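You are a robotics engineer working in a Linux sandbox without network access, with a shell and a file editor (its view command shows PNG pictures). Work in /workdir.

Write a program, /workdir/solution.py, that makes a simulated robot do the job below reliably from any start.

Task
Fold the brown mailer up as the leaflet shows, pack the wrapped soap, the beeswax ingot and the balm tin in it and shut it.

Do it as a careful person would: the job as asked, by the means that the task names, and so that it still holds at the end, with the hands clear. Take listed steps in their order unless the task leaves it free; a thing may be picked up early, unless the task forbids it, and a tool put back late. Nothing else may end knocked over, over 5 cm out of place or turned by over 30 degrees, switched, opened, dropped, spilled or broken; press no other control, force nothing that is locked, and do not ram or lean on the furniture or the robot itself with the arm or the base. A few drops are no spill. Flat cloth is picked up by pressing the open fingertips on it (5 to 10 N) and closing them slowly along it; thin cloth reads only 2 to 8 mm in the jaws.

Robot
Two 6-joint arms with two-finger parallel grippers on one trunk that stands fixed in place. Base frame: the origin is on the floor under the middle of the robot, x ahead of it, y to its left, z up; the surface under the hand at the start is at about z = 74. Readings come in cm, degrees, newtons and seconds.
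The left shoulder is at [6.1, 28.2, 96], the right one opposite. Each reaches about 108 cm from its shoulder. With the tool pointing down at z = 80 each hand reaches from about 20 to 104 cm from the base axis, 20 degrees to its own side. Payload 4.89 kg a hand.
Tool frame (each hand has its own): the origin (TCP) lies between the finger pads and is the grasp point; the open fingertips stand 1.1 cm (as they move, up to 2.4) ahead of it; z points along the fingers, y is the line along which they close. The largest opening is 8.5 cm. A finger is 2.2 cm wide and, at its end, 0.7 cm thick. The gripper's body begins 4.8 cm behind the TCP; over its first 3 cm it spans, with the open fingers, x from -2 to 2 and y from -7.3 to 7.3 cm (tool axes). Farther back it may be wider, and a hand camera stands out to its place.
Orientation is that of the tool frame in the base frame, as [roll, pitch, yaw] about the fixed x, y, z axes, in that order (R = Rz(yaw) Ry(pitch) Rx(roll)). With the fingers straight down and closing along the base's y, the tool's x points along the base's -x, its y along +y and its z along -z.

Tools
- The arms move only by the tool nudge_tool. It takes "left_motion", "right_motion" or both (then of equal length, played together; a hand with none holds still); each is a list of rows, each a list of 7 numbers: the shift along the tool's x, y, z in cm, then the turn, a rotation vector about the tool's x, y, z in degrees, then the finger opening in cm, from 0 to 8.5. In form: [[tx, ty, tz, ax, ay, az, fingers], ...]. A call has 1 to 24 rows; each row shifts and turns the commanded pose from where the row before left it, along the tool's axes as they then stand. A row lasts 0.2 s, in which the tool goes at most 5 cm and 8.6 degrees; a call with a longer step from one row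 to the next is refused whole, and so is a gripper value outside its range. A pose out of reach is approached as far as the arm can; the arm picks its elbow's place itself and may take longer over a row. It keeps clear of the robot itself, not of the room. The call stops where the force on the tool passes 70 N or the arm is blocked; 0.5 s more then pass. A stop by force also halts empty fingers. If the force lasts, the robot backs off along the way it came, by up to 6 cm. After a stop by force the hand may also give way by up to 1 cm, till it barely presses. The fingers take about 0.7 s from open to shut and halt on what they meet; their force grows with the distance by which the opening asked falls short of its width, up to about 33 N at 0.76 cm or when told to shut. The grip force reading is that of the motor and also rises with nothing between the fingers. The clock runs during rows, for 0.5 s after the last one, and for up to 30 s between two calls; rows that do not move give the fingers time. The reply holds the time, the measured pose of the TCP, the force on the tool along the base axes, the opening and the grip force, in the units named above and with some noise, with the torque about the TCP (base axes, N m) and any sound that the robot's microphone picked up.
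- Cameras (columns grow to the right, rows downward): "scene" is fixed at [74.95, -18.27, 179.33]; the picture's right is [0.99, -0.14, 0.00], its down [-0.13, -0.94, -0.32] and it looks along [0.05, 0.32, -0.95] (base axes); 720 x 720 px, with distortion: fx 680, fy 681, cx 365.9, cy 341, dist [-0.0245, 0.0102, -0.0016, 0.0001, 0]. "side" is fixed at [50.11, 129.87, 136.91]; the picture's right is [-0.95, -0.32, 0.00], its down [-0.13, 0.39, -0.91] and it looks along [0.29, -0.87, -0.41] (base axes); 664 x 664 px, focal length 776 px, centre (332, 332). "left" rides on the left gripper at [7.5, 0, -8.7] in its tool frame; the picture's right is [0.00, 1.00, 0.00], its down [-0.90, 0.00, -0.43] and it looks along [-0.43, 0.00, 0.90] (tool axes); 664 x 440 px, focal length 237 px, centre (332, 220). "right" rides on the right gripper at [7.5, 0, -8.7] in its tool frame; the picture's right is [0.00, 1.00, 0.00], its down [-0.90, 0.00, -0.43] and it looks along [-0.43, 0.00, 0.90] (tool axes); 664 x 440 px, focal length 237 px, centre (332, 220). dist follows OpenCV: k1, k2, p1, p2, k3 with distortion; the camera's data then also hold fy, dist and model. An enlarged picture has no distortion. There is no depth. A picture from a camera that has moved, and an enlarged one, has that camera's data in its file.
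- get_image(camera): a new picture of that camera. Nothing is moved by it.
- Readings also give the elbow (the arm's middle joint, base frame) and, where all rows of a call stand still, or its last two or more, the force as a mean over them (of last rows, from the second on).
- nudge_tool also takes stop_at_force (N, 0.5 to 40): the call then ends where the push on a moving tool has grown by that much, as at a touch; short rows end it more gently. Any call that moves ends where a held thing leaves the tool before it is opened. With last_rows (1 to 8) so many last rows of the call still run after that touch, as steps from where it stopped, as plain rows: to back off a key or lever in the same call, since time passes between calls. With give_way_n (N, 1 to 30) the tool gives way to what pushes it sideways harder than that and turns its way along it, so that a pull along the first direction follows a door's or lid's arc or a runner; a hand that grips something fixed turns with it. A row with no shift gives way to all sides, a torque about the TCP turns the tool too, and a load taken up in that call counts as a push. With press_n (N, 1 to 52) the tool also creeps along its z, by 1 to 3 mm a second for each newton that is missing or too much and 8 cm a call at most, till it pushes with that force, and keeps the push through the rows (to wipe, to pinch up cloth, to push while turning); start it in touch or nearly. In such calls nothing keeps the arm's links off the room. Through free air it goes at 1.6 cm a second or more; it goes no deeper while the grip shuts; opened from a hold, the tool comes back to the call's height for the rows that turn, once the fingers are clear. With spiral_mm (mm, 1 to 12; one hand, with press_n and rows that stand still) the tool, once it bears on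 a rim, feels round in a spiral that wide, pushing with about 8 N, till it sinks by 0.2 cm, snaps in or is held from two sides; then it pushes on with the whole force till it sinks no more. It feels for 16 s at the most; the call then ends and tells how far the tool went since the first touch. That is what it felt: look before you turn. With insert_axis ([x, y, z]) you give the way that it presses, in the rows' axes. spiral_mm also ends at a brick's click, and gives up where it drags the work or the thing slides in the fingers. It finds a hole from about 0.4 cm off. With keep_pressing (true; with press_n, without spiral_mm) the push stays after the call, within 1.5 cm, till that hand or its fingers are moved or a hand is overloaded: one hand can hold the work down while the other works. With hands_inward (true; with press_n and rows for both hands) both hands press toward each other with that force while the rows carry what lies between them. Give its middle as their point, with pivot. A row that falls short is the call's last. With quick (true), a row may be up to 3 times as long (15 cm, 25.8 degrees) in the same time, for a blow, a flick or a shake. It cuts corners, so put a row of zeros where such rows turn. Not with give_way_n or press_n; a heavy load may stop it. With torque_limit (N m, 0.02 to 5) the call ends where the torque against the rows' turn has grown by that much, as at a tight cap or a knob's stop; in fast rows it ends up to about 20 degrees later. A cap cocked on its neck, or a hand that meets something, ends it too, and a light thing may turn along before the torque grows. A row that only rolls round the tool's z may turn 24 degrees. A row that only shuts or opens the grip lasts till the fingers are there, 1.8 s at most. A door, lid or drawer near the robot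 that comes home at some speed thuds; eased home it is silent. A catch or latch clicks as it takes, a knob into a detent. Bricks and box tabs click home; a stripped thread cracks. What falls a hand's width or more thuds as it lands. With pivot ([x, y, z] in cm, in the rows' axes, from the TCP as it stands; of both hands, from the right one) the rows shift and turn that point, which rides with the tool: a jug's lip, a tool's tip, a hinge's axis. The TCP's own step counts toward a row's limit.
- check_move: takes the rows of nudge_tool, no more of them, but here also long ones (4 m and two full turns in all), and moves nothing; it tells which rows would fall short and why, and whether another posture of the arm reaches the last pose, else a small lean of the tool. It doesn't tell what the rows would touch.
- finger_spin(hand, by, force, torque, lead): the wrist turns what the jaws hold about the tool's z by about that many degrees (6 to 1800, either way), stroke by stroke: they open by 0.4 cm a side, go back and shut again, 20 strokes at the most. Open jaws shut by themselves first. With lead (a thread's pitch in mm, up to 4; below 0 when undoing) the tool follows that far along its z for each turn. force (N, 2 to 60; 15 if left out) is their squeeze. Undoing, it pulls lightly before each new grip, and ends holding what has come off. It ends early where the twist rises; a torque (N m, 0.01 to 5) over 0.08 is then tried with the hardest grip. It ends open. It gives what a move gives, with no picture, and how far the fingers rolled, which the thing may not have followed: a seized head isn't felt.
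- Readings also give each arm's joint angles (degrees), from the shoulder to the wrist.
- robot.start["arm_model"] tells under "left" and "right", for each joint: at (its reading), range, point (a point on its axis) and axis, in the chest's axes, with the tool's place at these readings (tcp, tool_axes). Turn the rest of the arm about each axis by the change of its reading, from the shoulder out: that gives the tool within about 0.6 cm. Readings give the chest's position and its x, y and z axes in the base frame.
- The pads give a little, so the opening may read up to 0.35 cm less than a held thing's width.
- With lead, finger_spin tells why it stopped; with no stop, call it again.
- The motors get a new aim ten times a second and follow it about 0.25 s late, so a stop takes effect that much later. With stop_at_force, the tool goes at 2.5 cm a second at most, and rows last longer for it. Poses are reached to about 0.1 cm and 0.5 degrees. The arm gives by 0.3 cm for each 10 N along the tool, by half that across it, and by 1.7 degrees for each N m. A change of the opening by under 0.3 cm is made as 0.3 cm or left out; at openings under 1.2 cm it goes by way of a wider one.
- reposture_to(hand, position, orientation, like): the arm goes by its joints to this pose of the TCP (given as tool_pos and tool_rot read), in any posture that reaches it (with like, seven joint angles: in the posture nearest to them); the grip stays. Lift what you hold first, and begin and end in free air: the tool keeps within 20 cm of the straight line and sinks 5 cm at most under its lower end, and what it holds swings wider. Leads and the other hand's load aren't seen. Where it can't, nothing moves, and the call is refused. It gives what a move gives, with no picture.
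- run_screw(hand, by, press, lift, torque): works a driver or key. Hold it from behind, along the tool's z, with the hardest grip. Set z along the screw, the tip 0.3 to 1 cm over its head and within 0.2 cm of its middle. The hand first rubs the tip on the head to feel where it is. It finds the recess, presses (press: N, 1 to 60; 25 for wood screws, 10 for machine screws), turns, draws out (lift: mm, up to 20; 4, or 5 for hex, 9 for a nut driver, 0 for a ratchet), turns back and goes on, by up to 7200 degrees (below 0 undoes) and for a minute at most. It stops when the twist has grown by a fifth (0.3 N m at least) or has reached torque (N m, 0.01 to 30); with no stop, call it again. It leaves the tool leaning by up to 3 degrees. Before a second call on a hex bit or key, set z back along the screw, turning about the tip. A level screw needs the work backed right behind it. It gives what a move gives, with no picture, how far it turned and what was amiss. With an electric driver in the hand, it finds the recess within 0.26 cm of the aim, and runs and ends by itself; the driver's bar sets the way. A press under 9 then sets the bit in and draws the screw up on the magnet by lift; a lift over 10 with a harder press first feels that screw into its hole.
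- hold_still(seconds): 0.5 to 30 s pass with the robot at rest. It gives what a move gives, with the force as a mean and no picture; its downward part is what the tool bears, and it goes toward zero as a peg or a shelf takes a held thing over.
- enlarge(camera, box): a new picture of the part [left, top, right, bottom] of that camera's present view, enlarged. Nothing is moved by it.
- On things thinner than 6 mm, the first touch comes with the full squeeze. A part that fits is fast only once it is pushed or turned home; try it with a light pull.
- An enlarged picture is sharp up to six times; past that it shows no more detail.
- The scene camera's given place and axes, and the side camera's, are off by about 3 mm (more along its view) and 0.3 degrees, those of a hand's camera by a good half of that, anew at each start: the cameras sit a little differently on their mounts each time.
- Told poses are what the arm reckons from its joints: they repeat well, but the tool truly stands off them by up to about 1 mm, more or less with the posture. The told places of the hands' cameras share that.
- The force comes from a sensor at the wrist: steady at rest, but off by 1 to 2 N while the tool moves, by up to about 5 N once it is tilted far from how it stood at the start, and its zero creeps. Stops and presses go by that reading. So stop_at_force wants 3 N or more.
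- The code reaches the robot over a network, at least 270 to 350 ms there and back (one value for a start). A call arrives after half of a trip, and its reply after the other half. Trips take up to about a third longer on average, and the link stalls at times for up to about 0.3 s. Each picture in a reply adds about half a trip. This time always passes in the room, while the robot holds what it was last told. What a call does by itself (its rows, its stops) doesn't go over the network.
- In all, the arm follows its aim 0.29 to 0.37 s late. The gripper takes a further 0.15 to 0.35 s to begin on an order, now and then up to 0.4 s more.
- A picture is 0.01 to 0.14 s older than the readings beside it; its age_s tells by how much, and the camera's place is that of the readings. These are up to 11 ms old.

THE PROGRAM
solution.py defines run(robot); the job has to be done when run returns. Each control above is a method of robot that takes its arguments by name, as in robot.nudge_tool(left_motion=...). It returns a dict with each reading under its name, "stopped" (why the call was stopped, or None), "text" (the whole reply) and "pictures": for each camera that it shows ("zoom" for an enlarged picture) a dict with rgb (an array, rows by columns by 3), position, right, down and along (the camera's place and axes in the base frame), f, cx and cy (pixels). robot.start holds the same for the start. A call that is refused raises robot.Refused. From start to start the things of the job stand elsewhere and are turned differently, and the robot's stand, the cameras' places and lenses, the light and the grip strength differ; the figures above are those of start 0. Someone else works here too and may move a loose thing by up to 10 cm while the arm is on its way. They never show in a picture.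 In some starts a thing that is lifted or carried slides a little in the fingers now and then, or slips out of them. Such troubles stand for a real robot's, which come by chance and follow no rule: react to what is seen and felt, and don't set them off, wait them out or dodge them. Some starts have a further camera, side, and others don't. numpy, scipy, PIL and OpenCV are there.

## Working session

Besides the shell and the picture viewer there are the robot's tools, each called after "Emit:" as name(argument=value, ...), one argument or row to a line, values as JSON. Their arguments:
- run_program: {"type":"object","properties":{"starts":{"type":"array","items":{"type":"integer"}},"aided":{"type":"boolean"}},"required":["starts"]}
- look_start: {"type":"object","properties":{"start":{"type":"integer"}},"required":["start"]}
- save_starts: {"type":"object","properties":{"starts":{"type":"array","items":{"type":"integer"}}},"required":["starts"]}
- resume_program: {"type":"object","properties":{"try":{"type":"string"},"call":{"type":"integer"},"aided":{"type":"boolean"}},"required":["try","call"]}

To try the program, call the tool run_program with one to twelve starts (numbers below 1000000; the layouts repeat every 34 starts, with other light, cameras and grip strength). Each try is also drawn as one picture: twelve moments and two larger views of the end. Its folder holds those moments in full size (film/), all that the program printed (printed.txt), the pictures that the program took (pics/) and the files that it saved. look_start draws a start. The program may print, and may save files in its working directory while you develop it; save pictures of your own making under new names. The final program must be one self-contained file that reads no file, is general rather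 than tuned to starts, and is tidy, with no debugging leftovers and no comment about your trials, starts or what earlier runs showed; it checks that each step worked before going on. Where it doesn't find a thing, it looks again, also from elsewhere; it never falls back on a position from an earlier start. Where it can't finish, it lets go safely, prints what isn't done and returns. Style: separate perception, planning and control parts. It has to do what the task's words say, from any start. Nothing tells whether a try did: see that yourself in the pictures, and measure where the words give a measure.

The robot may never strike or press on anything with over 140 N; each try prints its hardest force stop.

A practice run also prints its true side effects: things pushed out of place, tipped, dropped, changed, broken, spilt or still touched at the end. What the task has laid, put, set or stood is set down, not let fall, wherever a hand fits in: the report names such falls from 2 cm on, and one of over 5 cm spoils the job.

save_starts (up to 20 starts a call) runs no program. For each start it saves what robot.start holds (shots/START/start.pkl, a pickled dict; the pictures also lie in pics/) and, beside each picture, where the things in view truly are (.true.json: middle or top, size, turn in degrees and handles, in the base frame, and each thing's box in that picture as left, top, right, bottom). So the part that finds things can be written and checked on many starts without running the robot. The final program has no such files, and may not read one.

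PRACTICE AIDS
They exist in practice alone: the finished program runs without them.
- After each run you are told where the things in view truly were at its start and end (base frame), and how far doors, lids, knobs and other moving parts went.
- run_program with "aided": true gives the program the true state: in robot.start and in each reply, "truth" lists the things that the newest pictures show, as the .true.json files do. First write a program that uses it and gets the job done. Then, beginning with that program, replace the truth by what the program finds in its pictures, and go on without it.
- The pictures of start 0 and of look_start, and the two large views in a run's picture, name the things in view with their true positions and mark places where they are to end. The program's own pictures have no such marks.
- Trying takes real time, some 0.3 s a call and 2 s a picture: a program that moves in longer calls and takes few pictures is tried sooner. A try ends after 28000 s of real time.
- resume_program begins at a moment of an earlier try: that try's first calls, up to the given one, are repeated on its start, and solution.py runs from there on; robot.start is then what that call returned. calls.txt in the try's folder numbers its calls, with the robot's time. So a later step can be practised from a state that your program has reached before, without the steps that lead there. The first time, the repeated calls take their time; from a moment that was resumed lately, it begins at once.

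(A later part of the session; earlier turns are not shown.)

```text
truly, at the end (base frame, cm): brown mailer middle [69.5, 22.6, 74.1], turned -92.0 degrees; wrapped soap middle [70.1, 28.6, 75.2], turned 179.0 degrees; brown mailer inside top [69.9, 22.6, 74.3], turned -92.0 degrees; beeswax ingot middle [69.8, 16.1, 75.1], turned 176.0 degrees; balm tin middle [70.9, 22.0, 75.1], turned -168.0 degrees; brown mailer left front ear middle [66.3, 32.7, 77.5], turned to 89.6 degrees (shut 90.0, open 0.0); brown mailer left wall top middle [69.9, 32.6, 80.9], turned to 92.2 degrees (shut 90.0, open 0.0); brown mailer right wall top middle [69.2, 12.6, 81.0], turned to 88.6 degrees (shut 90.0, open 0.0); brown mailer right front ear middle [65.6, 12.7, 77.5], turned to 89.6 degrees (shut 90.0, open 0.0); brown mailer left outer wall middle [69.9, 32.9, 77.6], turned to 89.6 degrees (shut 90.0, open 0.0); brown mailer right outer wall middle [69.2, 12.2, 77.6], turned to 89.6 degrees (shut 90.0, open 0.0); brown mailer left inner wall middle [69.9, 32.2, 77.6], turned to 87.2 degrees (shut 90.0, open 0.0); brown mailer left lid wing middle [69.9, 31.8, 78.2], turned to 89.8 degrees (shut 90.0, open 0.0); brown mailer right inner wall middle [69.2, 13.0, 77.6], turned to 90.8 degrees (shut 90.0, open 0.0); brown mailer right lid wing middle [69.2, 13.4, 78.2], turned to 89.3 degrees (shut 90.0, open 0.0); brown mailer left back ear middle [73.4, 32.5, 77.4], turned to 89.6 degrees (shut 90.0, open 0.0)
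truly, parts that move: brown mailer left inner wall turns from 90 (shut) to 0 (open) degrees: 0 at the start, 0 to 105.2 on the way, 87.2 at the end; brown mailer left wall top turns from 90 (shut) to 0 (open) degrees: 0 at the start, 0 to 99.2 on the way, 92.2 at the end; brown mailer left front ear turns from 90 (shut) to 0 (open) degrees: -0 at the start, -7.9 to 158.5 on the way, 89.6 at the end; brown mailer left outer wall turns from 90 (shut) to 0 (open) degrees: -0 at the start, -0 to 90.4 on the way, 89.6 at the end; brown mailer left back ear turns from 90 (shut) to 0 (open) degrees: 0 at the start, -1.1 to 152.1 on the way, 89.6 at the end; brown mailer front wall turns from 90 (shut) to 0 (open) degrees: 0 at the start, -2.3 to 138.8 on the way, 89.3 at the end; brown mailer back wall turns from 90 (shut) to 0 (open) degrees: -0 at the start, -1.6 to 139.3 on the way, 91 at the end; brown mailer right front ear turns from 90 (shut) to 0 (open) degrees: -0 at the start, -7.9 to 145.4 on the way, 89.6 at the end
Setback: the balm tin is no longer where it was seen
The mailer is folded, packed and shut.

start 230: the program ran to its end; ended at 847 s after 346 calls; force stops 0; side effects: none; picture: runs/062_start230/film.png
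truly, at the start (base frame, cm): brown mailer middle [77.5, 14.5, 74.1], turned -47.0 degrees; wrapped soap middle [82.9, -19.5, 75.8], turned -100.0 degrees; brown mailer inside top [77.8, 14.8, 74.3], turned -47.0 degrees; beeswax ingot middle [74.9, -18.1, 75.7], turned -100.0 degrees; balm tin middle [66.8, -16.7, 75.7], turned -100.0 degrees; brown mailer left inner wall middle [63.0, 29.9, 74.1], turned to 0.0 degrees (shut 90.0, open 0.0); brown mailer left wall top middle [65.6, 27.2, 74.1], turned to 0.0 degrees (shut 90.0, open 0.0); brown mailer left outer wall middle [68.1, 24.5, 74.1], turned to 0.0 degrees (shut 90.0, open 0.0); brown mailer left front ear middle [61.7, 17.3, 74.1], turned to -0.0 degrees (shut 90.0, open 0.0); order board middle [74.9, -18.1, 74.4], turned -100.0 degrees; brown mailer left back ear middle [75.8, 30.5, 74.1], turned to 0.0 degrees (shut 90.0, open 0.0); brown mailer front wall middle [70.4, 7.8, 74.1], turned to 0.0 degrees (shut 90.0, open 0.0); brown mailer left lid wing middle [83.7, 36.4, 74.1], turned to 0.0 degrees (shut 90.0, open 0.0); brown mailer back wall middle [84.7, 21.2, 74.1], turned to -0.0 degrees (shut 90.0, open 0.0)
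truly, at the end (base frame, cm): brown mailer middle [69.2, 22.2, 74.1], turned -91.0 degrees; wrapped soap middle [69.4, 28.0, 75.2], turned -180.0 degrees; brown mailer inside top [69.6, 22.2, 74.3], turned -91.0 degrees; beeswax ingot middle [69.5, 15.5, 75.1], turned -176.0 degrees; balm tin middle [70.5, 21.4, 75.1], turned -100.0 degrees; brown mailer left wall top middle [69.3, 32.2, 80.9], turned to 91.9 degrees (shut 90.0, open 0.0); brown mailer left front ear middle [65.8, 32.2, 77.5], turned to 89.6 degrees (shut 90.0, open 0.0); brown mailer right wall top middle [69.1, 12.2, 81.0], turned to 87.4 degrees (shut 90.0, open 0.0); brown mailer right front ear middle [65.5, 12.2, 77.5], turned to 89.6 degrees (shut 90.0, open 0.0); brown mailer left outer wall middle [69.3, 32.5, 77.6], turned to 89.6 degrees (shut 90.0, open 0.0); brown mailer right outer wall middle [69.1, 11.8, 77.6], turned to 89.6 degrees (shut 90.0, open 0.0); brown mailer left inner wall middle [69.3, 31.8, 77.6], turned to 87.5 degrees (shut 90.0, open 0.0); brown mailer left lid wing middle [69.3, 31.4, 78.2], turned to 89.4 degrees (shut 90.0, open 0.0); brown mailer right inner wall middle [69.1, 12.6, 77.6], turned to 92.0 degrees (shut 90.0, open 0.0); brown mailer right lid wing middle [69.1, 13.0, 78.2], turned to 89.1 degrees (shut 90.0, open 0.0); brown mailer left back ear middle [72.8, 32.2, 77.4], turned to 89.6 degrees (shut 90.0, open 0.0)
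truly, parts that move: brown mailer left inner wall turns from 90 (shut) to 0 (open) degrees: 0 at the start, 0 to 108 on the way, 87.5 at the end; brown mailer left wall top turns from 90 (shut) to 0 (open) degrees: 0 at the start, 0 to 98.8 on the way, 91.9 at the end; brown mailer left outer wall turns from 90 (shut) to 0 (open) degrees: 0 at the start, 0 to 90.4 on the way, 89.6 at the end; brown mailer left front ear turns from 90 (shut) to 0 (open) degrees: -0 at the start, -6.3 to 156.6 on the way, 89.6 at the end; brown mailer left back ear turns from 90 (shut) to 0 (open) degrees: 0 at the start, -1.2 to 153.1 on the way, 89.6 at the end; brown mailer front wall turns from 90 (shut) to 0 (open) degrees: 0 at the start, -1.8 to 138 on the way, 89.3 at the end; brown mailer left lid wing turns from 90 (shut) to 0 (open) degrees: 0 at the start, -0.3 to 150.6 on the way, 89.4 at the end; brown mailer back wall turns from 90 (shut) to 0 (open) degrees: -0 at the start, -1.2 to 139.9 on the way, 91.1 at the end
The mailer is folded, packed and shut.

start 231: the program ran to its end; ended at 823 s after 346 calls; force stops 0; side effects: none; picture: runs/062_start231/film.png
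truly, at the start (base frame, cm): brown mailer middle [76.2, 24.6, 74.1], turned -64.0 degrees; wrapped soap middle [78.1, -14.2, 75.8], turned 1.0 degrees; brown mailer inside top [76.5, 24.8, 74.3], turned -64.0 degrees; beeswax ingot middle [78.3, -22.4, 75.7], turned 1.0 degrees; balm tin middle [78.4, -30.6, 75.7], turned 1.0 degrees; brown mailer left front ear middle [61.8, 32.0, 74.1], turned to -0.0 degrees (shut 90.0, open 0.0); brown mailer front wall middle [67.4, 20.3, 74.1], turned to 0.0 degrees (shut 90.0, open 0.0); order board middle [78.3, -22.4, 74.4], turned 1.0 degrees; brown mailer left outer wall middle [70.1, 37.0, 74.1], turned to 0.0 degrees (shut 90.0, open 0.0); brown mailer left wall top middle [68.5, 40.3, 74.1], turned to 0.0 degrees (shut 90.0, open 0.0); brown mailer right front ear middle [73.1, 8.8, 74.1], turned to -0.0 degrees (shut 90.0, open 0.0); brown mailer left inner wall middle [66.9, 43.6, 74.1], turned to 0.0 degrees (shut 90.0, open 0.0); brown mailer right outer wall middle [82.2, 12.3, 74.1], turned to 0.0 degrees (shut 90.0, open 0.0); brown mailer left back ear middle [79.2, 40.4, 74.1], turned to 0.0 degrees (shut 90.0, open 0.0); brown mailer back wall middle [85.0, 28.9, 74.1], turned to -0.0 degrees (shut 90.0, open 0.0); brown mailer right wall top middle [83.8, 8.9, 74.1], turned to 0.0 degrees (shut 90.0, open 0.0)
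truly, at the end (base frame, cm): brown mailer middle [69.4, 22.3, 74.1], turned -90.0 degrees; wrapped soap middle [69.8, 28.3, 75.2], turned 0.0 degrees; brown mailer inside top [69.8, 22.3, 74.3], turned -90.0 degrees; beeswax ingot middle [69.6, 15.9, 75.1], turned -7.0 degrees; balm tin middle [70.9, 21.6, 75.1], turned 1.0 degrees; brown mailer left wall top middle [69.5, 32.4, 80.9], turned to 91.8 degrees (shut 90.0, open 0.0); brown mailer left front ear middle [65.9, 32.4, 77.5], turned to 89.6 degrees (shut 90.0, open 0.0); brown mailer right wall top middle [69.4, 12.3, 81.0], turned to 88.9 degrees (shut 90.0, open 0.0); brown mailer right front ear middle [65.8, 12.4, 77.5], turned to 89.6 degrees (shut 90.0, open 0.0); brown mailer left outer wall middle [69.5, 32.7, 77.6], turned to 89.6 degrees (shut 90.0, open 0.0); brown mailer right outer wall middle [69.4, 12.0, 77.6], turned to 89.6 degrees (shut 90.0, open 0.0); brown mailer left inner wall middle [69.5, 32.0, 77.6], turned to 87.6 degrees (shut 90.0, open 0.0); brown mailer left lid wing middle [69.6, 31.6, 78.2], turned to 89.3 degrees (shut 90.0, open 0.0); brown mailer right inner wall middle [69.4, 12.7, 77.6], turned to 90.5 degrees (shut 90.0, open 0.0); brown mailer right lid wing middle [69.4, 13.1, 78.2], turned to 89.1 degrees (shut 90.0, open 0.0); brown mailer left back ear middle [73.0, 32.3, 77.4], turned to 89.6 degrees (shut 90.0, open 0.0)
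truly, parts that move: brown mailer left front ear turns from 90 (shut) to 0 (open) degrees: -0 at the start, -8.1 to 154.7 on the way, 89.6 at the end; brown mailer front wall turns from 90 (shut) to 0 (open) degrees: 0 at the start, -2.3 to 138.9 on the way, 89.3 at the end; brown mailer left outer wall turns from 90 (shut) to 0 (open) degrees: 0 at the start, 0 to 90.4 on the way, 89.6 at the end; brown mailer left wall top turns from 90 (shut) to 0 (open) degrees: 0 at the start, 0 to 99.3 on the way, 91.8 at the end; brown mailer right front ear turns from 90 (shut) to 0 (open) degrees: -0 at the start, -8.1 to 144.8 on the way, 89.6 at the end; brown mailer left inner wall turns from 90 (shut) to 0 (open) degrees: 0 at the start, 0 to 109.1 on the way, 87.6 at the end; brown mailer right outer wall turns from 90 (shut) to 0 (open) degrees: 0 at the start, 0 to 94.6 on the way, 89.6 at the end; brown mailer left back ear turns from 90 (shut) to 0 (open) degrees: 0 at the start, -1.2 to 155.2 on the way, 89.6 at the end
The mailer is folded, packed and shut.

start 232: the program ran to its end; ended at 835 s after 345 calls; force stops 0; side effects: none; picture: runs/062_start232/film.png
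truly, at the start (base frame, cm): brown mailer middle [77.4, 27.0, 74.1], turned -70.0 degrees; wrapped soap middle [72.3, -7.4, 75.8], turned 97.0 degrees; brown mailer inside top [77.8, 27.2, 74.3], turned -70.0 degrees; beeswax ingot middle [80.4, -6.5, 75.7], turned 97.0 degrees; balm tin middle [88.6, -5.5, 75.7], turned 97.0 degrees; brown mailer left front ear middle [63.9, 35.8, 74.1], turned to -0.0 degrees (shut 90.0, open 0.0); brown mailer left wall top middle [71.4, 43.4, 74.1], turned to 0.0 degrees (shut 90.0, open 0.0); brown mailer left inner wall middle [70.1, 46.9, 74.1], turned to 0.0 degrees (shut 90.0, open 0.0); brown mailer left outer wall middle [72.7, 39.9, 74.1], turned to 0.0 degrees (shut 90.0, open 0.0); brown mailer front wall middle [68.2, 23.7, 74.1], turned to 0.0 degrees (shut 90.0, open 0.0); brown mailer left back ear middle [82.0, 42.5, 74.1], turned to 0.0 degrees (shut 90.0, open 0.0); order board middle [80.4, -6.5, 74.4], turned 97.0 degrees; brown mailer back wall middle [86.6, 30.4, 74.1], turned to 0.0 degrees (shut 90.0, open 0.0); brown mailer left lid wing middle [91.7, 44.8, 74.1], turned to 0.0 degrees (shut 90.0, open 0.0); brown mailer right front ear middle [72.8, 11.6, 74.1], turned to -0.0 degrees (shut 90.0, open 0.0); brown mailer right outer wall middle [82.2, 14.1, 74.1], turned to 0.0 degrees (shut 90.0, open 0.0)
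truly, at the end (base frame, cm): brown mailer middle [69.6, 24.2, 74.1], turned -91.0 degrees; wrapped soap middle [70.0, 29.9, 75.2], turned 0.0 degrees; brown mailer inside top [70.0, 24.2, 74.3], turned -91.0 degrees; beeswax ingot middle [70.1, 17.5, 75.1], turned -2.0 degrees; balm tin middle [71.1, 23.4, 75.1], turned 97.0 degrees; brown mailer right wall top middle [69.5, 14.2, 81.0], turned to 89.8 degrees (shut 90.0, open 0.0); brown mailer left wall top middle [69.7, 34.2, 80.9], turned to 92.7 degrees (shut 90.0, open 0.0); brown mailer left front ear middle [66.1, 34.3, 77.5], turned to 89.6 degrees (shut 90.0, open 0.0); brown mailer right front ear middle [65.9, 14.2, 77.5], turned to 89.6 degrees (shut 90.0, open 0.0); brown mailer right outer wall middle [69.4, 13.9, 77.6], turned to 89.6 degrees (shut 90.0, open 0.0); brown mailer left outer wall middle [69.7, 34.6, 77.6], turned to 89.6 degrees (shut 90.0, open 0.0); brown mailer right inner wall middle [69.5, 14.6, 77.6], turned to 89.6 degrees (shut 90.0, open 0.0); brown mailer right lid wing middle [69.5, 15.0, 78.2], turned to 89.1 degrees (shut 90.0, open 0.0); brown mailer left inner wall middle [69.7, 33.9, 77.6], turned to 86.7 degrees (shut 90.0, open 0.0); brown mailer left lid wing middle [69.7, 33.5, 78.2], turned to 89.1 degrees (shut 90.0, open 0.0); brown mailer right back ear middle [72.9, 14.2, 77.4], turned to 89.6 degrees (shut 90.0, open 0.0)
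truly, parts that move: brown mailer left front ear turns from 90 (shut) to 0 (open) degrees: -0 at the start, -6.6 to 156.1 on the way, 89.6 at the end; brown mailer left wall top turns from 90 (shut) to 0 (open) degrees: 0 at the start, 0 to 99.3 on the way, 92.7 at the end; brown mailer left inner wall turns from 90 (shut) to 0 (open) degrees: 0 at the start, 0 to 106 on the way, 86.7 at the end; brown mailer left outer wall turns from 90 (shut) to 0 (open) degrees: 0 at the start, 0 to 90.4 on the way, 89.6 at the end; brown mailer front wall turns from 90 (shut) to 0 (open) degrees: 0 at the start, -1.7 to 138.2 on the way, 89.3 at the end; brown mailer left back ear turns from 90 (shut) to 0 (open) degrees: 0 at the start, -1.2 to 154.1 on the way, 89.6 at the end; brown mailer back wall turns from 90 (shut) to 0 (open) degrees: 0 at the start, -0.7 to 138.6 on the way, 90.9 at the end; brown mailer left lid wing turns from 90 (shut) to 0 (open) degrees: 0 at the start, 0 to 152.2 on the way, 89.1 at the end
The mailer is folded, packed and shut.

start 233: the program ran to its end; ended at 870 s after 345 calls; force stops 0; side effects: none; picture: runs/062_start233/film.png
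truly, at the start (base frame, cm): brown mailer middle [75.8, 39.5, 74.1], turned -141.0 degrees; wrapped soap middle [89.3, -0.4, 75.8], turned -98.0 degrees; brown mailer inside top [76.0, 39.1, 74.3], turned -141.0 degrees; beeswax ingot middle [81.2, 0.7, 75.7], turned -98.0 degrees; balm tin middle [73.1, 1.9, 75.7], turned -98.0 degrees; brown mailer right front ear middle [59.7, 38.8, 74.1], turned to -0.0 degrees (shut 90.0, open 0.0); brown mailer front wall middle [69.6, 47.0, 74.1], turned to 0.0 degrees (shut 90.0, open 0.0); brown mailer right outer wall middle [65.1, 30.7, 74.1], turned to 0.0 degrees (shut 90.0, open 0.0); brown mailer right wall top middle [62.2, 28.4, 74.1], turned to 0.0 degrees (shut 90.0, open 0.0); brown mailer right inner wall middle [59.4, 26.0, 74.1], turned to 0.0 degrees (shut 90.0, open 0.0); brown mailer left front ear middle [79.6, 55.1, 74.1], turned to -0.0 degrees (shut 90.0, open 0.0); order board middle [81.2, 0.7, 74.4], turned -98.0 degrees; brown mailer right back ear middle [71.9, 23.8, 74.1], turned to 0.0 degrees (shut 90.0, open 0.0); brown mailer back wall middle [82.0, 31.9, 74.1], turned to -0.0 degrees (shut 90.0, open 0.0); brown mailer left outer wall middle [86.4, 48.2, 74.1], turned to 0.0 degrees (shut 90.0, open 0.0); brown mailer left wall top middle [89.3, 50.5, 74.1], turned to 0.0 degrees (shut 90.0, open 0.0)
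truly, at the end (base frame, cm): brown mailer middle [69.7, 24.4, 74.1], turned -91.0 degrees; wrapped soap middle [70.0, 30.5, 75.2], turned 179.0 degrees; brown mailer inside top [70.1, 24.4, 74.3], turned -91.0 degrees; beeswax ingot middle [69.9, 17.9, 75.1], turned 177.0 degrees; balm tin middle [71.3, 23.7, 75.1], turned -99.0 degrees; brown mailer left front ear middle [66.3, 34.5, 77.5], turned to 89.6 degrees (shut 90.0, open 0.0); brown mailer left wall top middle [69.9, 34.4, 80.9], turned to 91.9 degrees (shut 90.0, open 0.0); brown mailer right wall top middle [69.6, 14.4, 81.0], turned to 88.5 degrees (shut 90.0, open 0.0); brown mailer right front ear middle [66.0, 14.5, 77.5], turned to 89.6 degrees (shut 90.0, open 0.0); brown mailer left outer wall middle [69.9, 34.8, 77.6], turned to 89.6 degrees (shut 90.0, open 0.0); brown mailer right outer wall middle [69.5, 14.0, 77.6], turned to 89.6 degrees (shut 90.0, open 0.0); brown mailer left inner wall middle [69.9, 34.0, 77.6], turned to 87.5 degrees (shut 90.0, open 0.0); brown mailer left lid wing middle [69.9, 33.6, 78.2], turned to 90.1 degrees (shut 90.0, open 0.0); brown mailer right inner wall middle [69.6, 14.8, 77.6], turned to 90.9 degrees (shut 90.0, open 0.0); brown mailer right lid wing middle [69.6, 15.2, 78.2], turned to 89.1 degrees (shut 90.0, open 0.0); brown mailer left back ear middle [73.3, 34.4, 77.4], turned to 89.6 degrees (shut 90.0, open 0.0)
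truly, parts that move: brown mailer right front ear turns from 90 (shut) to 0 (open) degrees: -0 at the start, -7.6 to 144 on the way, 89.6 at the end; brown mailer front wall turns from 90 (shut) to 0 (open) degrees: 0 at the start, -1.7 to 138.7 on the way, 89.4 at the end; brown mailer right outer wall turns from 90 (shut) to 0 (open) degrees: 0 at the start, 0 to 94.7 on the way, 89.6 at the end; brown mailer right wall top turns from 90 (shut) to 0 (open) degrees: 0 at the start, -0.6 to 91.8 on the way, 88.5 at the end; brown mailer right inner wall turns from 90 (shut) to 0 (open) degrees: 0 at the start, 0 to 109.8 on the way, 90.9 at the end; brown mailer left front ear turns from 90 (shut) to 0 (open) degrees: -0 at the start, -7.6 to 155.8 on the way, 89.6 at the end; brown mailer right back ear turns from 90 (shut) to 0 (open) degrees: 0 at the start, -6.1 to 140.6 on the way, 89.6 at the end; brown mailer back wall turns from 90 (shut) to 0 (open) degrees: -0 at the start, -1.3 to 138.6 on the way, 91 at the end
The mailer is folded, packed and shut.

start 249: the program ran to its end; ended at 872 s after 362 calls; force stops 0; side effects: none; picture: runs/062_start249/film.png
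truly, at the start (base frame, cm): brown mailer middle [74.0, 28.7, 74.1], turned -44.0 degrees; wrapped soap middle [82.0, -7.4, 75.8], turned -67.0 degrees; brown mailer inside top [74.3, 29.0, 74.3], turned -44.0 degrees; beeswax ingot middle [74.5, -10.6, 75.7], turned -67.0 degrees; balm tin middle [67.0, -13.8, 75.7], turned -67.0 degrees; brown mailer left front ear middle [58.0, 30.6, 74.1], turned to -0.0 degrees (shut 90.0, open 0.0); brown mailer left wall top middle [61.3, 40.8, 74.1], turned to 0.0 degrees (shut 90.0, open 0.0); brown mailer left inner wall middle [58.7, 43.3, 74.1], turned to 0.0 degrees (shut 90.0, open 0.0); brown mailer left outer wall middle [64.0, 38.2, 74.1], turned to 0.0 degrees (shut 90.0, open 0.0); brown mailer left back ear middle [71.3, 44.6, 74.1], turned to 0.0 degrees (shut 90.0, open 0.0); order board middle [74.5, -10.6, 74.4], turned -67.0 degrees; brown mailer front wall middle [67.3, 21.7, 74.1], turned to 0.0 degrees (shut 90.0, open 0.0); brown mailer back wall middle [80.8, 35.9, 74.1], turned to -0.0 degrees (shut 90.0, open 0.0); brown mailer left lid wing middle [78.9, 51.0, 74.1], turned to 0.0 degrees (shut 90.0, open 0.0)
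truly, at the end (base frame, cm): brown mailer middle [69.4, 22.1, 74.1], turned -91.0 degrees; wrapped soap middle [69.7, 27.7, 75.2], turned 180.0 degrees; brown mailer inside top [69.8, 22.1, 74.3], turned -91.0 degrees; beeswax ingot middle [69.4, 15.5, 75.1], turned -4.0 degrees; balm tin middle [70.7, 21.2, 75.1], turned -68.0 degrees; brown mailer right wall top middle [69.1, 12.1, 81.0], turned to 89.4 degrees (shut 90.0, open 0.0); brown mailer left wall top middle [69.6, 32.2, 80.9], turned to 91.8 degrees (shut 90.0, open 0.0); brown mailer left front ear middle [66.0, 32.2, 77.5], turned to 89.6 degrees (shut 90.0, open 0.0); brown mailer right front ear middle [65.6, 12.2, 77.5], turned to 89.6 degrees (shut 90.0, open 0.0); brown mailer right outer wall middle [69.1, 11.8, 77.6], turned to 89.6 degrees (shut 90.0, open 0.0); brown mailer left outer wall middle [69.6, 32.5, 77.6], turned to 89.6 degrees (shut 90.0, open 0.0); order board middle [74.5, -10.6, 74.4], turned -67.0 degrees; brown mailer right inner wall middle [69.1, 12.5, 77.6], turned to 90.0 degrees (shut 90.0, open 0.0); brown mailer right lid wing middle [69.2, 12.9, 78.2], turned to 89.1 degrees (shut 90.0, open 0.0); brown mailer left inner wall middle [69.6, 31.8, 77.6], turned to 87.6 degrees (shut 90.0, open 0.0); brown mailer left lid wing middle [69.6, 31.4, 78.2], turned to 89.6 degrees (shut 90.0, open 0.0)
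truly, parts that move: brown mailer left front ear turns from 90 (shut) to 0 (open) degrees: -0 at the start, -7.2 to 157.7 on the way, 89.6 at the end; brown mailer left wall top turns from 90 (shut) to 0 (open) degrees: 0 at the start, 0 to 99.1 on the way, 91.8 at the end; brown mailer left inner wall turns from 90 (shut) to 0 (open) degrees: 0 at the start, 0 to 106.7 on the way, 87.6 at the end; brown mailer left outer wall turns from 90 (shut) to 0 (open) degrees: 0 at the start, 0 to 90.4 on the way, 89.6 at the end; brown mailer left back ear turns from 90 (shut) to 0 (open) degrees: 0 at the start, -1.1 to 152.8 on the way, 89.6 at the end; brown mailer front wall turns from 90 (shut) to 0 (open) degrees: 0 at the start, -1.8 to 138.4 on the way, 89.3 at the end; brown mailer back wall turns from 90 (shut) to 0 (open) degrees: -0 at the start, -1.1 to 139.3 on the way, 91 at the end; brown mailer left lid wing turns from 90 (shut) to 0 (open) degrees: 0 at the start, 0 to 152.2 on the way, 89.6 at the end
The mailer is folded, packed and shut.

start 254: the program ran to its end; ended at 956 s after 397 calls; force stops 0; side effects: none; picture: runs/062_start254/film.png
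truly, at the start (base frame, cm): brown mailer middle [71.0, 32.1, 74.1], turned -101.0 degrees; wrapped soap middle [94.6, -7.0, 75.8], turned -52.0 degrees; brown mailer inside top [71.4, 32.0, 74.3], turned -101.0 degrees; beeswax ingot middle [88.1, -12.0, 75.7], turned -52.0 degrees; balm tin middle [81.6, -17.0, 75.7], turned -52.0 degrees; brown mailer front wall middle [61.4, 34.0, 74.1], turned to 0.0 degrees (shut 90.0, open 0.0); brown mailer right front ear middle [59.0, 21.3, 74.1], turned to -0.0 degrees (shut 90.0, open 0.0); brown mailer left front ear middle [64.0, 46.6, 74.1], turned to -0.0 degrees (shut 90.0, open 0.0); brown mailer right outer wall middle [68.4, 18.6, 74.1], turned to 0.0 degrees (shut 90.0, open 0.0); brown mailer right wall top middle [67.6, 14.9, 74.1], turned to 0.0 degrees (shut 90.0, open 0.0); brown mailer right inner wall middle [66.9, 11.3, 74.1], turned to 0.0 degrees (shut 90.0, open 0.0); brown mailer left outer wall middle [73.6, 45.6, 74.1], turned to 0.0 degrees (shut 90.0, open 0.0); brown mailer back wall middle [80.6, 30.2, 74.1], turned to -0.0 degrees (shut 90.0, open 0.0); brown mailer left wall top middle [74.4, 49.3, 74.1], turned to 0.0 degrees (shut 90.0, open 0.0); brown mailer right back ear middle [78.0, 17.6, 74.1], turned to 0.0 degrees (shut 90.0, open 0.0); brown mailer left inner wall middle [75.1, 52.9, 74.1], turned to 0.0 degrees (shut 90.0, open 0.0)
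truly, at the end (base frame, cm): brown mailer middle [69.6, 22.3, 74.1], turned -92.0 degrees; wrapped soap middle [70.1, 28.0, 75.2], turned -1.0 degrees; brown mailer inside top [70.0, 22.3, 74.3], turned -92.0 degrees; beeswax ingot middle [69.7, 15.8, 75.1], turned -3.0 degrees; balm tin middle [71.2, 21.5, 75.1], turned -54.0 degrees; brown mailer left front ear middle [66.5, 32.4, 77.5], turned to 89.6 degrees (shut 90.0, open 0.0); brown mailer right wall top middle [69.2, 12.3, 81.0], turned to 88.7 degrees (shut 90.0, open 0.0); brown mailer left wall top middle [70.0, 32.3, 80.9], turned to 92.1 degrees (shut 90.0, open 0.0); brown mailer right front ear middle [65.7, 12.4, 77.5], turned to 89.6 degrees (shut 90.0, open 0.0); brown mailer right outer wall middle [69.2, 11.9, 77.6], turned to 89.6 degrees (shut 90.0, open 0.0); brown mailer left outer wall middle [70.1, 32.6, 77.6], turned to 89.6 degrees (shut 90.0, open 0.0); brown mailer right inner wall middle [69.2, 12.6, 77.6], turned to 90.7 degrees (shut 90.0, open 0.0); brown mailer left inner wall middle [70.0, 31.9, 77.6], turned to 87.3 degrees (shut 90.0, open 0.0); brown mailer left lid wing middle [70.1, 31.5, 78.2], turned to 89.5 degrees (shut 90.0, open 0.0); brown mailer right lid wing middle [69.3, 13.0, 78.2], turned to 89.2 degrees (shut 90.0, open 0.0); brown mailer right back ear middle [72.7, 12.1, 77.4], turned to 89.6 degrees (shut 90.0, open 0.0)
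truly, parts that move: brown mailer front wall turns from 90 (shut) to 0 (open) degrees: 0 at the start, -2.4 to 138.6 on the way, 89.3 at the end; brown mailer right front ear turns from 90 (shut) to 0 (open) degrees: -0 at the start, -7.6 to 146.1 on the way, 89.6 at the end; brown mailer left front ear turns from 90 (shut) to 0 (open) degrees: -0 at the start, -7.6 to 155.1 on the way, 89.6 at the end; brown mailer right outer wall turns from 90 (shut) to 0 (open) degrees: 0 at the start, 0 to 94.7 on the way, 89.6 at the end; brown mailer right wall top turns from 90 (shut) to 0 (open) degrees: 0 at the start, -0.7 to 92.3 on the way, 88.7 at the end; brown mailer right inner wall turns from 90 (shut) to 0 (open) degrees: 0 at the start, 0 to 115.2 on the way, 90.7 at the end; brown mailer left outer wall turns from 90 (shut) to 0 (open) degrees: 0 at the start, 0 to 90.4 on the way, 89.6 at the end; brown mailer back wall turns from 90 (shut) to 0 (open) degrees: -0 at the start, -1.1 to 140.2 on the way, 91.1 at the end
Setback: the beeswax ingot is no longer where it was seen
The mailer is folded, packed and shut.
```

```bash
cd /workdir; rm -rf src_062; cp -r src src_062; ./lgs 062 5 | grep -v "folded, packed"
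```

```text
== 062_start224 347 836.4 s enlarge
  clicks: [143] [188]  squeezes: 3 ears2: 8 picks: 3 drags: 0 min share: =0.54 ->
== 062_start225 359 859.5 s enlarge
PRINT Setback: the wrapped soap is no longer where it was seen
  clicks: [145] [190]  squeezes: 4 ears2: 8 picks: 3 drags: 0 min share: =0.54 ->
== 062_start226 372 901.2 s enlarge
  clicks: [169] [214]  squeezes: 4 ears2: 8 picks: 3 drags: 0 min share: =0.55 ->
== 062_start227 381 911.4 s enlarge
PRINT Setback: the beeswax ingot is no longer where it was seen
  clicks: [168] [212]  squeezes: 3 ears2: 8 picks: 3 drags: 4 min share: =0.54 ->
== 062_start228 346 843.5 s enlarge
  clicks: [144] [188]  squeezes: 2 ears2: 8 picks: 3 drags: 0 min share: =0.59 ->
== 062_start229 383 914.5 s enlarge
PRINT Setback: the balm tin is no longer where it was seen
  clicks: [169] [214]  squeezes: 4 ears2: 8 picks: 3 drags: 4 min share: =0.53 ->
== 062_start230 346 846.4 s enlarge
  clicks: [144] [189]  squeezes: 3 ears2: 8 picks: 3 drags: 0 min share: =0.50 ->
== 062_start231 346 822.6 s enlarge
  clicks: [143] [188]  squeezes: 3 ears2: 8 picks: 3 drags: 0 min share: =0.57 ->
== 062_start232 345 834.8 s enlarge
  clicks: [144] [188]  squeezes: 2 ears2: 8 picks: 3 drags: 0 min share: =0.55 ->
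== 062_start233 345 869.1 s enlarge
  clicks: [143] [188]  squeezes: 3 ears2: 8 picks: 3 drags: 0 min share: =0.52 ->
== 062_start249 362 871.4 s enlarge
  clicks: [159] [203]  squeezes: 3 ears2: 8 picks: 3 drags: 3 min share: =0.57 ->
== 062_start254 397 955.3 s enlarge
PRINT Setback: the beeswax ingot is no longer where it was seen
  clicks: [182] [227]  squeezes: 4 ears2: 8 picks: 3 drags: 0 min share: =0.52 ->
```

```bash
cd /workdir; cat mk; ./mk final; wc solution.py; diff -rq src src_062; sed -n 1,420p solution.py
```

```text
#!/bin/bash
# ./mk final | ./mk dev [extra.py ...]
cd /workdir/src; F="a_geom.py d_see.py c_plan.py b_ctrl.py f_job.py"
if [ "$1" = dev ]; then shift; F="$F x_dev.py $@"; fi
cat $F > ../solution.py; cd ..; python3 -m py_compile solution.py && rm -rf __pycache__; wc -l solution.py
1601 solution.py
 1601  9545 76069 solution.py
"""Folds the brown mailer as its leaflet shows, packs the three goods in it and shuts it.

The blank is brought to the table's front edge, so that fingers can get under its panels. Each crease is
bent past its angle and held there, because card springs back. A model of the mailer is fitted to the
pictures to follow it and to check every fold.
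"""
import re
from collections import namedtuple
from contextlib import suppress
from dataclasses import dataclass
from functools import partial
from itertools import product

import cv2
import numpy as np
from scipy import ndimage
from scipy.spatial.distance import cdist
from scipy.spatial.transform import Rotation

# ============================================================================
# Geometry (cm, degrees)
# ============================================================================
# Box frame: origin on the table under the middle of the mailer's floor,
# u to the right, v toward the lid, z up.

U, V, UP = np.eye(3)
LEFT, RIGHT = -1, 1
HAND = {LEFT: "left", RIGHT: "right"}
SIDES = (LEFT, RIGHT)

Pose = namedtuple("Pose", "p R gap")


def sin(deg):
    return np.sin(np.radians(deg))


def cos(deg):
    return np.cos(np.radians(deg))


def unit(vec):
    vec = np.asarray(vec, float)
    return vec / np.linalg.norm(vec)


def wrap(deg, period=360):
    return (deg + period / 2) % period - period / 2


def rot(axis, deg):
    x, y, z = unit(axis)
    K = np.array([[0, -z, y], [z, 0, -x], [-y, x, 0]])
    return np.eye(3) + sin(deg) * K + (1 - cos(deg)) * K @ K


def turn_between(R0, R1):
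    """Rotation vector in degrees, in the axes of R0, that leads to R1."""
    return Rotation.from_matrix(R0.T @ R1).as_rotvec(degrees=True)


DOWNWARD = np.diag([-1.0, 1.0, -1.0])  # tool axes of a hand that points down, its camera toward the robot


def lean_and_roll(R):
    """A hand's turn from DOWNWARD: a lean (a rotation vector) after a roll about its own axis, in radians."""
    axis = np.cross(-UP, R[:, 2])
    lean = axis / max(np.linalg.norm(axis), 1e-9) * np.arccos(np.clip(-R[2, 2], -1, 1))
    rolled = (Rotation.from_rotvec(lean).as_matrix() @ DOWNWARD).T @ R
    return np.append(lean, np.arctan2(rolled[1, 0], rolled[0, 0]))


def blend(a, b, share):
    """A pose between two in the base frame; the hand rolls the way that keeps the wrist off its stop."""
    turn = (1 - share) * lean_and_roll(a.R) + share * lean_and_roll(b.R)
    R = Rotation.from_rotvec(turn[:3]).as_matrix() @ DOWNWARD @ rot(UP, np.degrees(turn[3]))
    return Pose(a.p + share * (b.p - a.p), R, a.gap + share * (b.gap - a.gap))


def angle_between(a, b):
    """An upper bound on how far the hand turns, in degrees, as it blends from one pose to the other."""
    change = lean_and_roll(b.R) - lean_and_roll(a.R)
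    return np.degrees(np.linalg.norm(change[:3]) + abs(change[3]))


def shifted(pose, by, gap=None):
    return Pose(pose.p + np.asarray(by, float), pose.R, pose.gap if gap is None else gap)


def squeezing(pose):
    return pose._replace(gap=0)


def sweep(start, end, step):
    return np.linspace(start, end, 1 + max(1, int(np.ceil(abs(end - start) / step))))


def grid(xs, ys, step):
    return np.stack(np.meshgrid(sweep(*xs, step), sweep(*ys, step)), -1).reshape(-1, 2)


def at_height(points, z=0.0):
    return np.column_stack([points, np.full(len(points), z)])


class Frame:
    """A place and a turn about the vertical."""

    def __init__(self, x, y, z, yaw):
        self.origin, self.yaw, self.R = np.array([x, y, z], float), yaw, rot(UP, yaw)

    def to_world(self, points):
        return np.asarray(points, float) @ self.R.T + self.origin

    def to_local(self, points):
        return (np.asarray(points, float) - self.origin) @ self.R

    def pose(self, local):
        return Pose(self.to_world(local.p), self.R @ local.R, local.gap)

    def local_pose(self, pose):
        return Pose(self.to_local(pose.p), self.R.T @ pose.R, pose.gap)

    def near(self, other, distance, angle, period=360):
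        return (np.linalg.norm((self.origin - other.origin)[:2]) < distance
                and abs(wrap(self.yaw - other.yaw, period)) < angle)


def inside(polygon, points):
    """Which of the 2-D points lie in the polygon."""
    x, y = points[:, :1], points[:, 1:2]
    (x0, y0), (x1, y1) = polygon.T, np.roll(polygon, -1, 0).T
    crossing = ((y0 > y) != (y1 > y)) & (x < x0 + (y - y0) * (x1 - x0) / np.where(y1 == y0, 1, y1 - y0))
    return crossing.sum(1) % 2 == 1


def along_outline(corners, spacing, closed=True):
    corners = np.asarray(corners, float)
    ends = np.roll(corners, -1, 0) if closed else corners[1:]
    return np.vstack([np.linspace(a, b, 2 + int(np.linalg.norm(b - a) / spacing)) for a, b in zip(corners, ends)])


# ---------------------------------------------------------------- the mailer

CARD = 0.3
Panel = namedtuple("Panel", "parent hinge axis outline")


def _both_halves(right_half):
    return list(right_half) + [(-u, v) for u, v in reversed(right_half)]


def _mailer_panels():
    notch = [(1.05, -13.2), (0.9, -12.6), (0.5, -12.17)]
    ear = [(10, 6.6), (15.5, 6.6), (15.88, 6.95), (15.88, 11.35), (13.3, 12.78), (10, 12.93)]
    wing = [(9.2, 13.45), (10.4, 13.73), (11.55, 14.33), (12.66, 15.35), (13.9, 16.9), (15, 18.55), (15, 22.87), (9.2, 24.97)]
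    tab = [(24.33, 2.3), (24.55, 2.4), (24.55, 4.4), (24.33, 4.5), (24.33, 5.85)]
    inner = [(17.81, -6.1)] + [(u, -v) for u, v in reversed(tab)] + tab + [(17.81, 6.1)]
    flap = [(8.7, 25.64), (8.7, 29.8), (8.15, 31.1), (6.8, 31.83)]
    table = {
        "floor": (None, (0, 0), U, _both_halves([(10.32, -6.4), (10.32, 6.4)])),
        "front": ("floor", (0, -6.4), -U, _both_halves([(10, -6.4), (10, -13.2)] + notch)),
        "back": ("floor", (0, 6.4), U, _both_halves([(10, 6.4), (10, 13.2)])),
        "lid": ("back", (0, 13.2), U, _both_halves([(9.2, 13.2), (9.2, 25.64)])),
        "flap": ("lid", (0, 25.64), U, _both_halves(flap)),
    }
    for s in SIDES:
        for name, parent, hinge_u, outline in (
                ("front ear", "front", 10, [(u, -v) for u, v in ear]),
                ("back ear", "back", 10, ear),
                ("outer", "floor", 10.32, [(10.32, -6.45), (17.13, -6.45), (17.13, 6.45), (10.32, 6.45)]),
                ("top", ("outer", s), 17.13, [(17.13, -6.1), (17.81, -6.1), (17.81, 6.1), (17.13, 6.1)]),
                ("inner", ("top", s), 17.81, inner),
                ("wing", "lid", 9.2, wing)):
            table[name, s] = (parent, (s * hinge_u, 0), -s * V, [(s * u, v) for u, v in outline])
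    return {name: Panel(parent, np.array([*hinge, CARD / 2]), axis, np.array(outline, float))
            for name, (parent, hinge, axis, outline) in table.items()}


PANELS = _mailer_panels()


def panel_motion(name, angles):
    """(R, t) that carries points of the flat blank to where the folded panel has them."""
    panel = PANELS[name]
    if panel.parent is None:
        return np.eye(3), np.zeros(3)
    R, t = panel_motion(panel.parent, angles)
    fold = rot(panel.axis, angles.get(name, 0))
    return R @ fold, t + R @ (panel.hinge - fold @ panel.hinge)


def panel_point(name, angles, u, v, z=CARD / 2):
    R, t = panel_motion(name, angles)
    return R @ [u, v, z] + t


def side_folds(s, ears, outer=0, top=0, inner=0):
    return {("front ear", s): ears, ("back ear", s): ears, ("outer", s): outer, ("top", s): top, ("inner", s): inner}


TRAY = {"front": 89, "back": 89, **side_folds(LEFT, 90, 90, 90, 90), **side_folds(RIGHT, 90, 90, 90, 90)}


def _blank_points():
    spots = grid((-25, 25), (-14, 32), 2)
    return at_height(np.vstack([part for panel in PANELS.values()
                                for part in (along_outline(panel.outline, 1), spots[inside(panel.outline, spots)])]))


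BLANK = _blank_points()


# ----------------------------------------------------------- the other things

def rectangle(width, length):
    return np.array([(width, length), (-width, length), (-width, -length), (width, -length)]) / 2


def circle(diameter):
    return np.array([(cos(a), sin(a)) for a in range(0, 360, 15)]) * diameter / 2


@dataclass(frozen=True, eq=False)
class Thing:
    """An outline with its length along v, drawn up from `bottom` to `top`: the part that has the thing's colour."""

    name: str
    outline: np.ndarray
    width: float
    bottom: float
    top: float
    period: float  # the turn after which it looks the same


SOAP = Thing("wrapped soap", rectangle(4.8, 7.4), 4.8, 0, 1.9, 180)
INGOT = Thing("beeswax ingot", rectangle(3.2, 8.0), 3.2, 0, 1.6, 180)
TIN = Thing("balm tin", circle(4.9), 5.0, 1.15, 1.6, 15)
BOARD = Thing("order board", rectangle(13, 26), 13, 0, 0.9, 180)
TABLE_RIM = Thing("table", rectangle(80, 6) + (-22, 3), 80, -0.01, 0, 360)
GOODS = (SOAP, INGOT, TIN)
ROUGH_TABLE_HEIGHT = 74.0


def off_board(board, points):
    """How far outside the board's outline the points lie; below 0 inside."""
    beyond = np.abs(board.to_local(points)[..., :2]) - BOARD.outline[0]
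    return np.linalg.norm(np.maximum(beyond, 0), axis=-1) + np.minimum(beyond.max(-1), 0)


def over_floor(box, point):
    return inside(PANELS["floor"].outline, box.to_local(point)[None])[0]


# --------------------------------------------------------------- the gripper

OPEN = 8.5
PAD_HALF_WIDTH, PAD_THICKNESS, PAD_LENGTH = 1.1, 0.6, 3.7
# Knuckles, wrist and camera in tool axes: middle and half size in x, half size in y, and the z at which they end.
HAND_BLOCKS = (0, 2, 7.3, -2.5), (0, 7, 6, -9), (8.5, 4, 4, -7.3)


def tip_reach(gap):
    """How far the fingertips stand ahead of the TCP; they swing forward as they close."""
    return np.sqrt(5.749 ** 2 - (gap / 2 - 0.57) ** 2) - 3.3


def finger_points(gap):
    """Points on the edges of both pads, in tool axes, from midway between the fingertips."""
    edges = [np.linspace((x, s * y, 0), (x, s * y, -PAD_LENGTH), 38)
             for s in SIDES for x in (-PAD_HALF_WIDTH, PAD_HALF_WIDTH) for y in (gap / 2, gap / 2 + PAD_THICKNESS)]
    return np.vstack(edges)


def leaning(azimuth=0, tilt=0, closing=-U):
    """Tool axes, in the box frame, of a hand whose wrist leans by tilt toward the azimuth (0 is +u).

    The fingers close as nearly along `closing` as they can: -U puts the camera on the -v side,
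    -V on the +u side and V on the -u side.
    """
    z = -np.array([sin(tilt) * cos(azimuth), sin(tilt) * sin(azimuth), cos(tilt)])
    y = unit(closing - z * (closing @ z))
    return np.column_stack([np.cross(y, z), y, z])


def tip_at(point, R, gap=0.0):
    return Pose(np.asarray(point, float) - R[:, 2] * tip_reach(gap), R, gap)


def tip_of(pose):
    return pose.p + pose.R[:, 2] * tip_reach(pose.gap)


def raised(pose, height):
    """The pose, lifted if need be till its fingertips are at that height."""
    return shifted(pose, UP * max(0, height - tip_of(pose)[2]))


def lowest(pose):
    return tip_of(pose)[2] + (finger_points(pose.gap) @ pose.R[2]).min()


def standing_at(u, v, z, R, gap=0.0):
    """Pose with the fingertips over (u, v) and their lowest corner at height z."""
    return tip_at([u, v, z - (finger_points(gap) @ R[2]).min()], R, gap)


def against(name, angles, u, v, R, gap=0.0, clear=0.0, face=-1, finger=0):
    """Pose whose fingers touch a panel's outer (face -1) or inner (+1) side, the tips by its point (u, v).

    With `finger` (the sign of its y in tool axes), that finger alone does so.
    """
    Rp, t = panel_motion(name, angles)
    offset = V * finger * gap / 2
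    points = finger_points(gap)
    points = (points[points[:, 1] * finger >= 0] - offset) @ (Rp.T @ R).T + [u, v, 0]
    over = points[inside(PANELS[name].outline, points), 2]
    height = -over.max() - clear if face < 0 else CARD - over.min() + clear
    return tip_at(Rp @ [u, v, height] + t - R @ offset, R, gap)


def from_side(side, azimuth, tilt):
    """Tool axes of a hand that leans out to its own side, and toward +v by the azimuth; its camera is in front."""
    return leaning(90 - side * (90 - azimuth), tilt, -np.array([cos(azimuth), side * sin(azimuth), 0]))


def gripping(name, angles, u, v, away, camera, gap=0.0):
    """Pose whose fingertips pinch a panel at its point (u, v).

    `away` points from there to the wrist and `camera` to the camera's side, both as on the flat blank.
    """
    z = -unit(away)
    x = unit(camera - z * (camera @ z))
    Rp, t = panel_motion(name, angles)
    return tip_at(Rp @ [u, v, CARD / 2] + t, Rp @ np.column_stack([x, np.cross(z, x), z]), gap)


# ============================================================================
# Perception: flat-faced models are fitted to colour edges in the pictures
# ============================================================================

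Slab = namedtuple("Slab", "R t outline thickness")
Contour = namedtuple("Contour", "slab local points normals free")
Sighting = namedtuple("Sighting", "frame angles support")

# Weights on log(red, green, blue) under which a thing stands out from what lies around it.
WARM = (1.0, 0.0, -1.0)
TINT = {SOAP: (-1.3, 3.0, -1.7), INGOT: (-0.4, 1.4, -1.0), TIN: (0.6, -1.1, 0.5), TABLE_RIM: (-1.0, 1.3, 0.0)}

# How far a camera may sit from its given place (cm) and axes (degrees).
MOUNT_PLAY = {"left": [0.18] * 6, "right": [0.18] * 6, "scene": [0.3, 0.3, 0.6, 0.3, 0.3, 0.3]}


def mailer_model(z, angles, place):
    """The mailer's slabs; a place is (x, y, yaw)."""
    frame = frame_of(place, z)
    motions = {name: panel_motion(name, angles) for name in PANELS}
    return [Slab(frame.R @ R, frame.to_world(t), PANELS[name].outline, CARD) for name, (R, t) in motions.items()]


def thing_model(z, thing, place):
    frame = frame_of(place, z + thing.bottom)
    return [Slab(frame.R, frame.origin, thing.outline, thing.top - thing.bottom)]


def edge_points(model):
    return np.vstack([at_height(along_outline(slab.outline, 0.6), z) @ slab.R.T + slab.t
                      for slab in model for z in (0, slab.thickness)])


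def frame_of(place, z):
    return Frame(place[0], place[1], z, place[2])


def place_of(frame):
    return np.append(frame.origin[:2], frame.yaw)


def around(point, reach, step):
    return grid((-reach, reach), (-reach, reach), step) + point[:2]


class View:
    """A picture with its camera; `mount` corrects the camera's place (cm) and turn (degrees) in its own axes."""

    def __init__(self, camera, picture, mount, gap=None):
        self.camera, self.picture, self.gap = camera, picture, gap
        self.logs = np.log(cv2.GaussianBlur(np.asarray(picture["rgb"], np.float32), (0, 0), 0.9) + 20)
        self.remount(mount)

    def remount(self, mount):
        axes = np.column_stack([self.picture[key] for key in ("right", "down", "along")])
        self.eye = self.picture["position"] + axes @ mount[:3]
        self.axes = axes @ Rotation.from_rotvec(mount[3:], degrees=True).as_matrix()

    def project(self, points):
        """Columns, rows and whether the picture shows the points."""
        picture = self.picture
        x, y, z = np.moveaxis((points - self.eye) @ self.axes, -1, 0)
        x, y = x / np.maximum(z, 1), y / np.maximum(z, 1)
        if "dist" in picture:
            k1, k2, p1, p2, k3 = picture["dist"][:5]
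            r = x * x + y * y
            radial = 1 + r * (k1 + r * (k2 + r * k3))
            x, y = x * radial + 2 * p1 * x * y + p2 * (r + 2 * x * x), y * radial + p1 * (r + 2 * y * y) + 2 * p2 * x * y
        column, row = picture["cx"] + picture["f"] * x, picture["cy"] + picture.get("fy", picture["f"]) * y
        height, width = self.logs.shape[:2]
        shown = (z > 1) & (column > 1) & (column < width - 2) & (row > 1) & (row < height - 2)
        if self.gap is not None:
            aside, jaw = np.abs(x), self.gap / 25
            shown &= (y < 0.06 + 0.6 * np.maximum(aside - jaw - 0.3, 0)) | ((aside < jaw - 0.1) & (y < 0.55))
        return column, row, shown

    def sample(self, image, points):
        """The image's values where it shows the points, and nan elsewhere."""
        column, row, shown = self.project(points)
        return np.where(shown, ndimage.map_coordinates(image, [row, column], order=1, mode="nearest"), np.nan)

    def blank_out(self, points):
        """Drop the part of the picture that lies between the points."""
```

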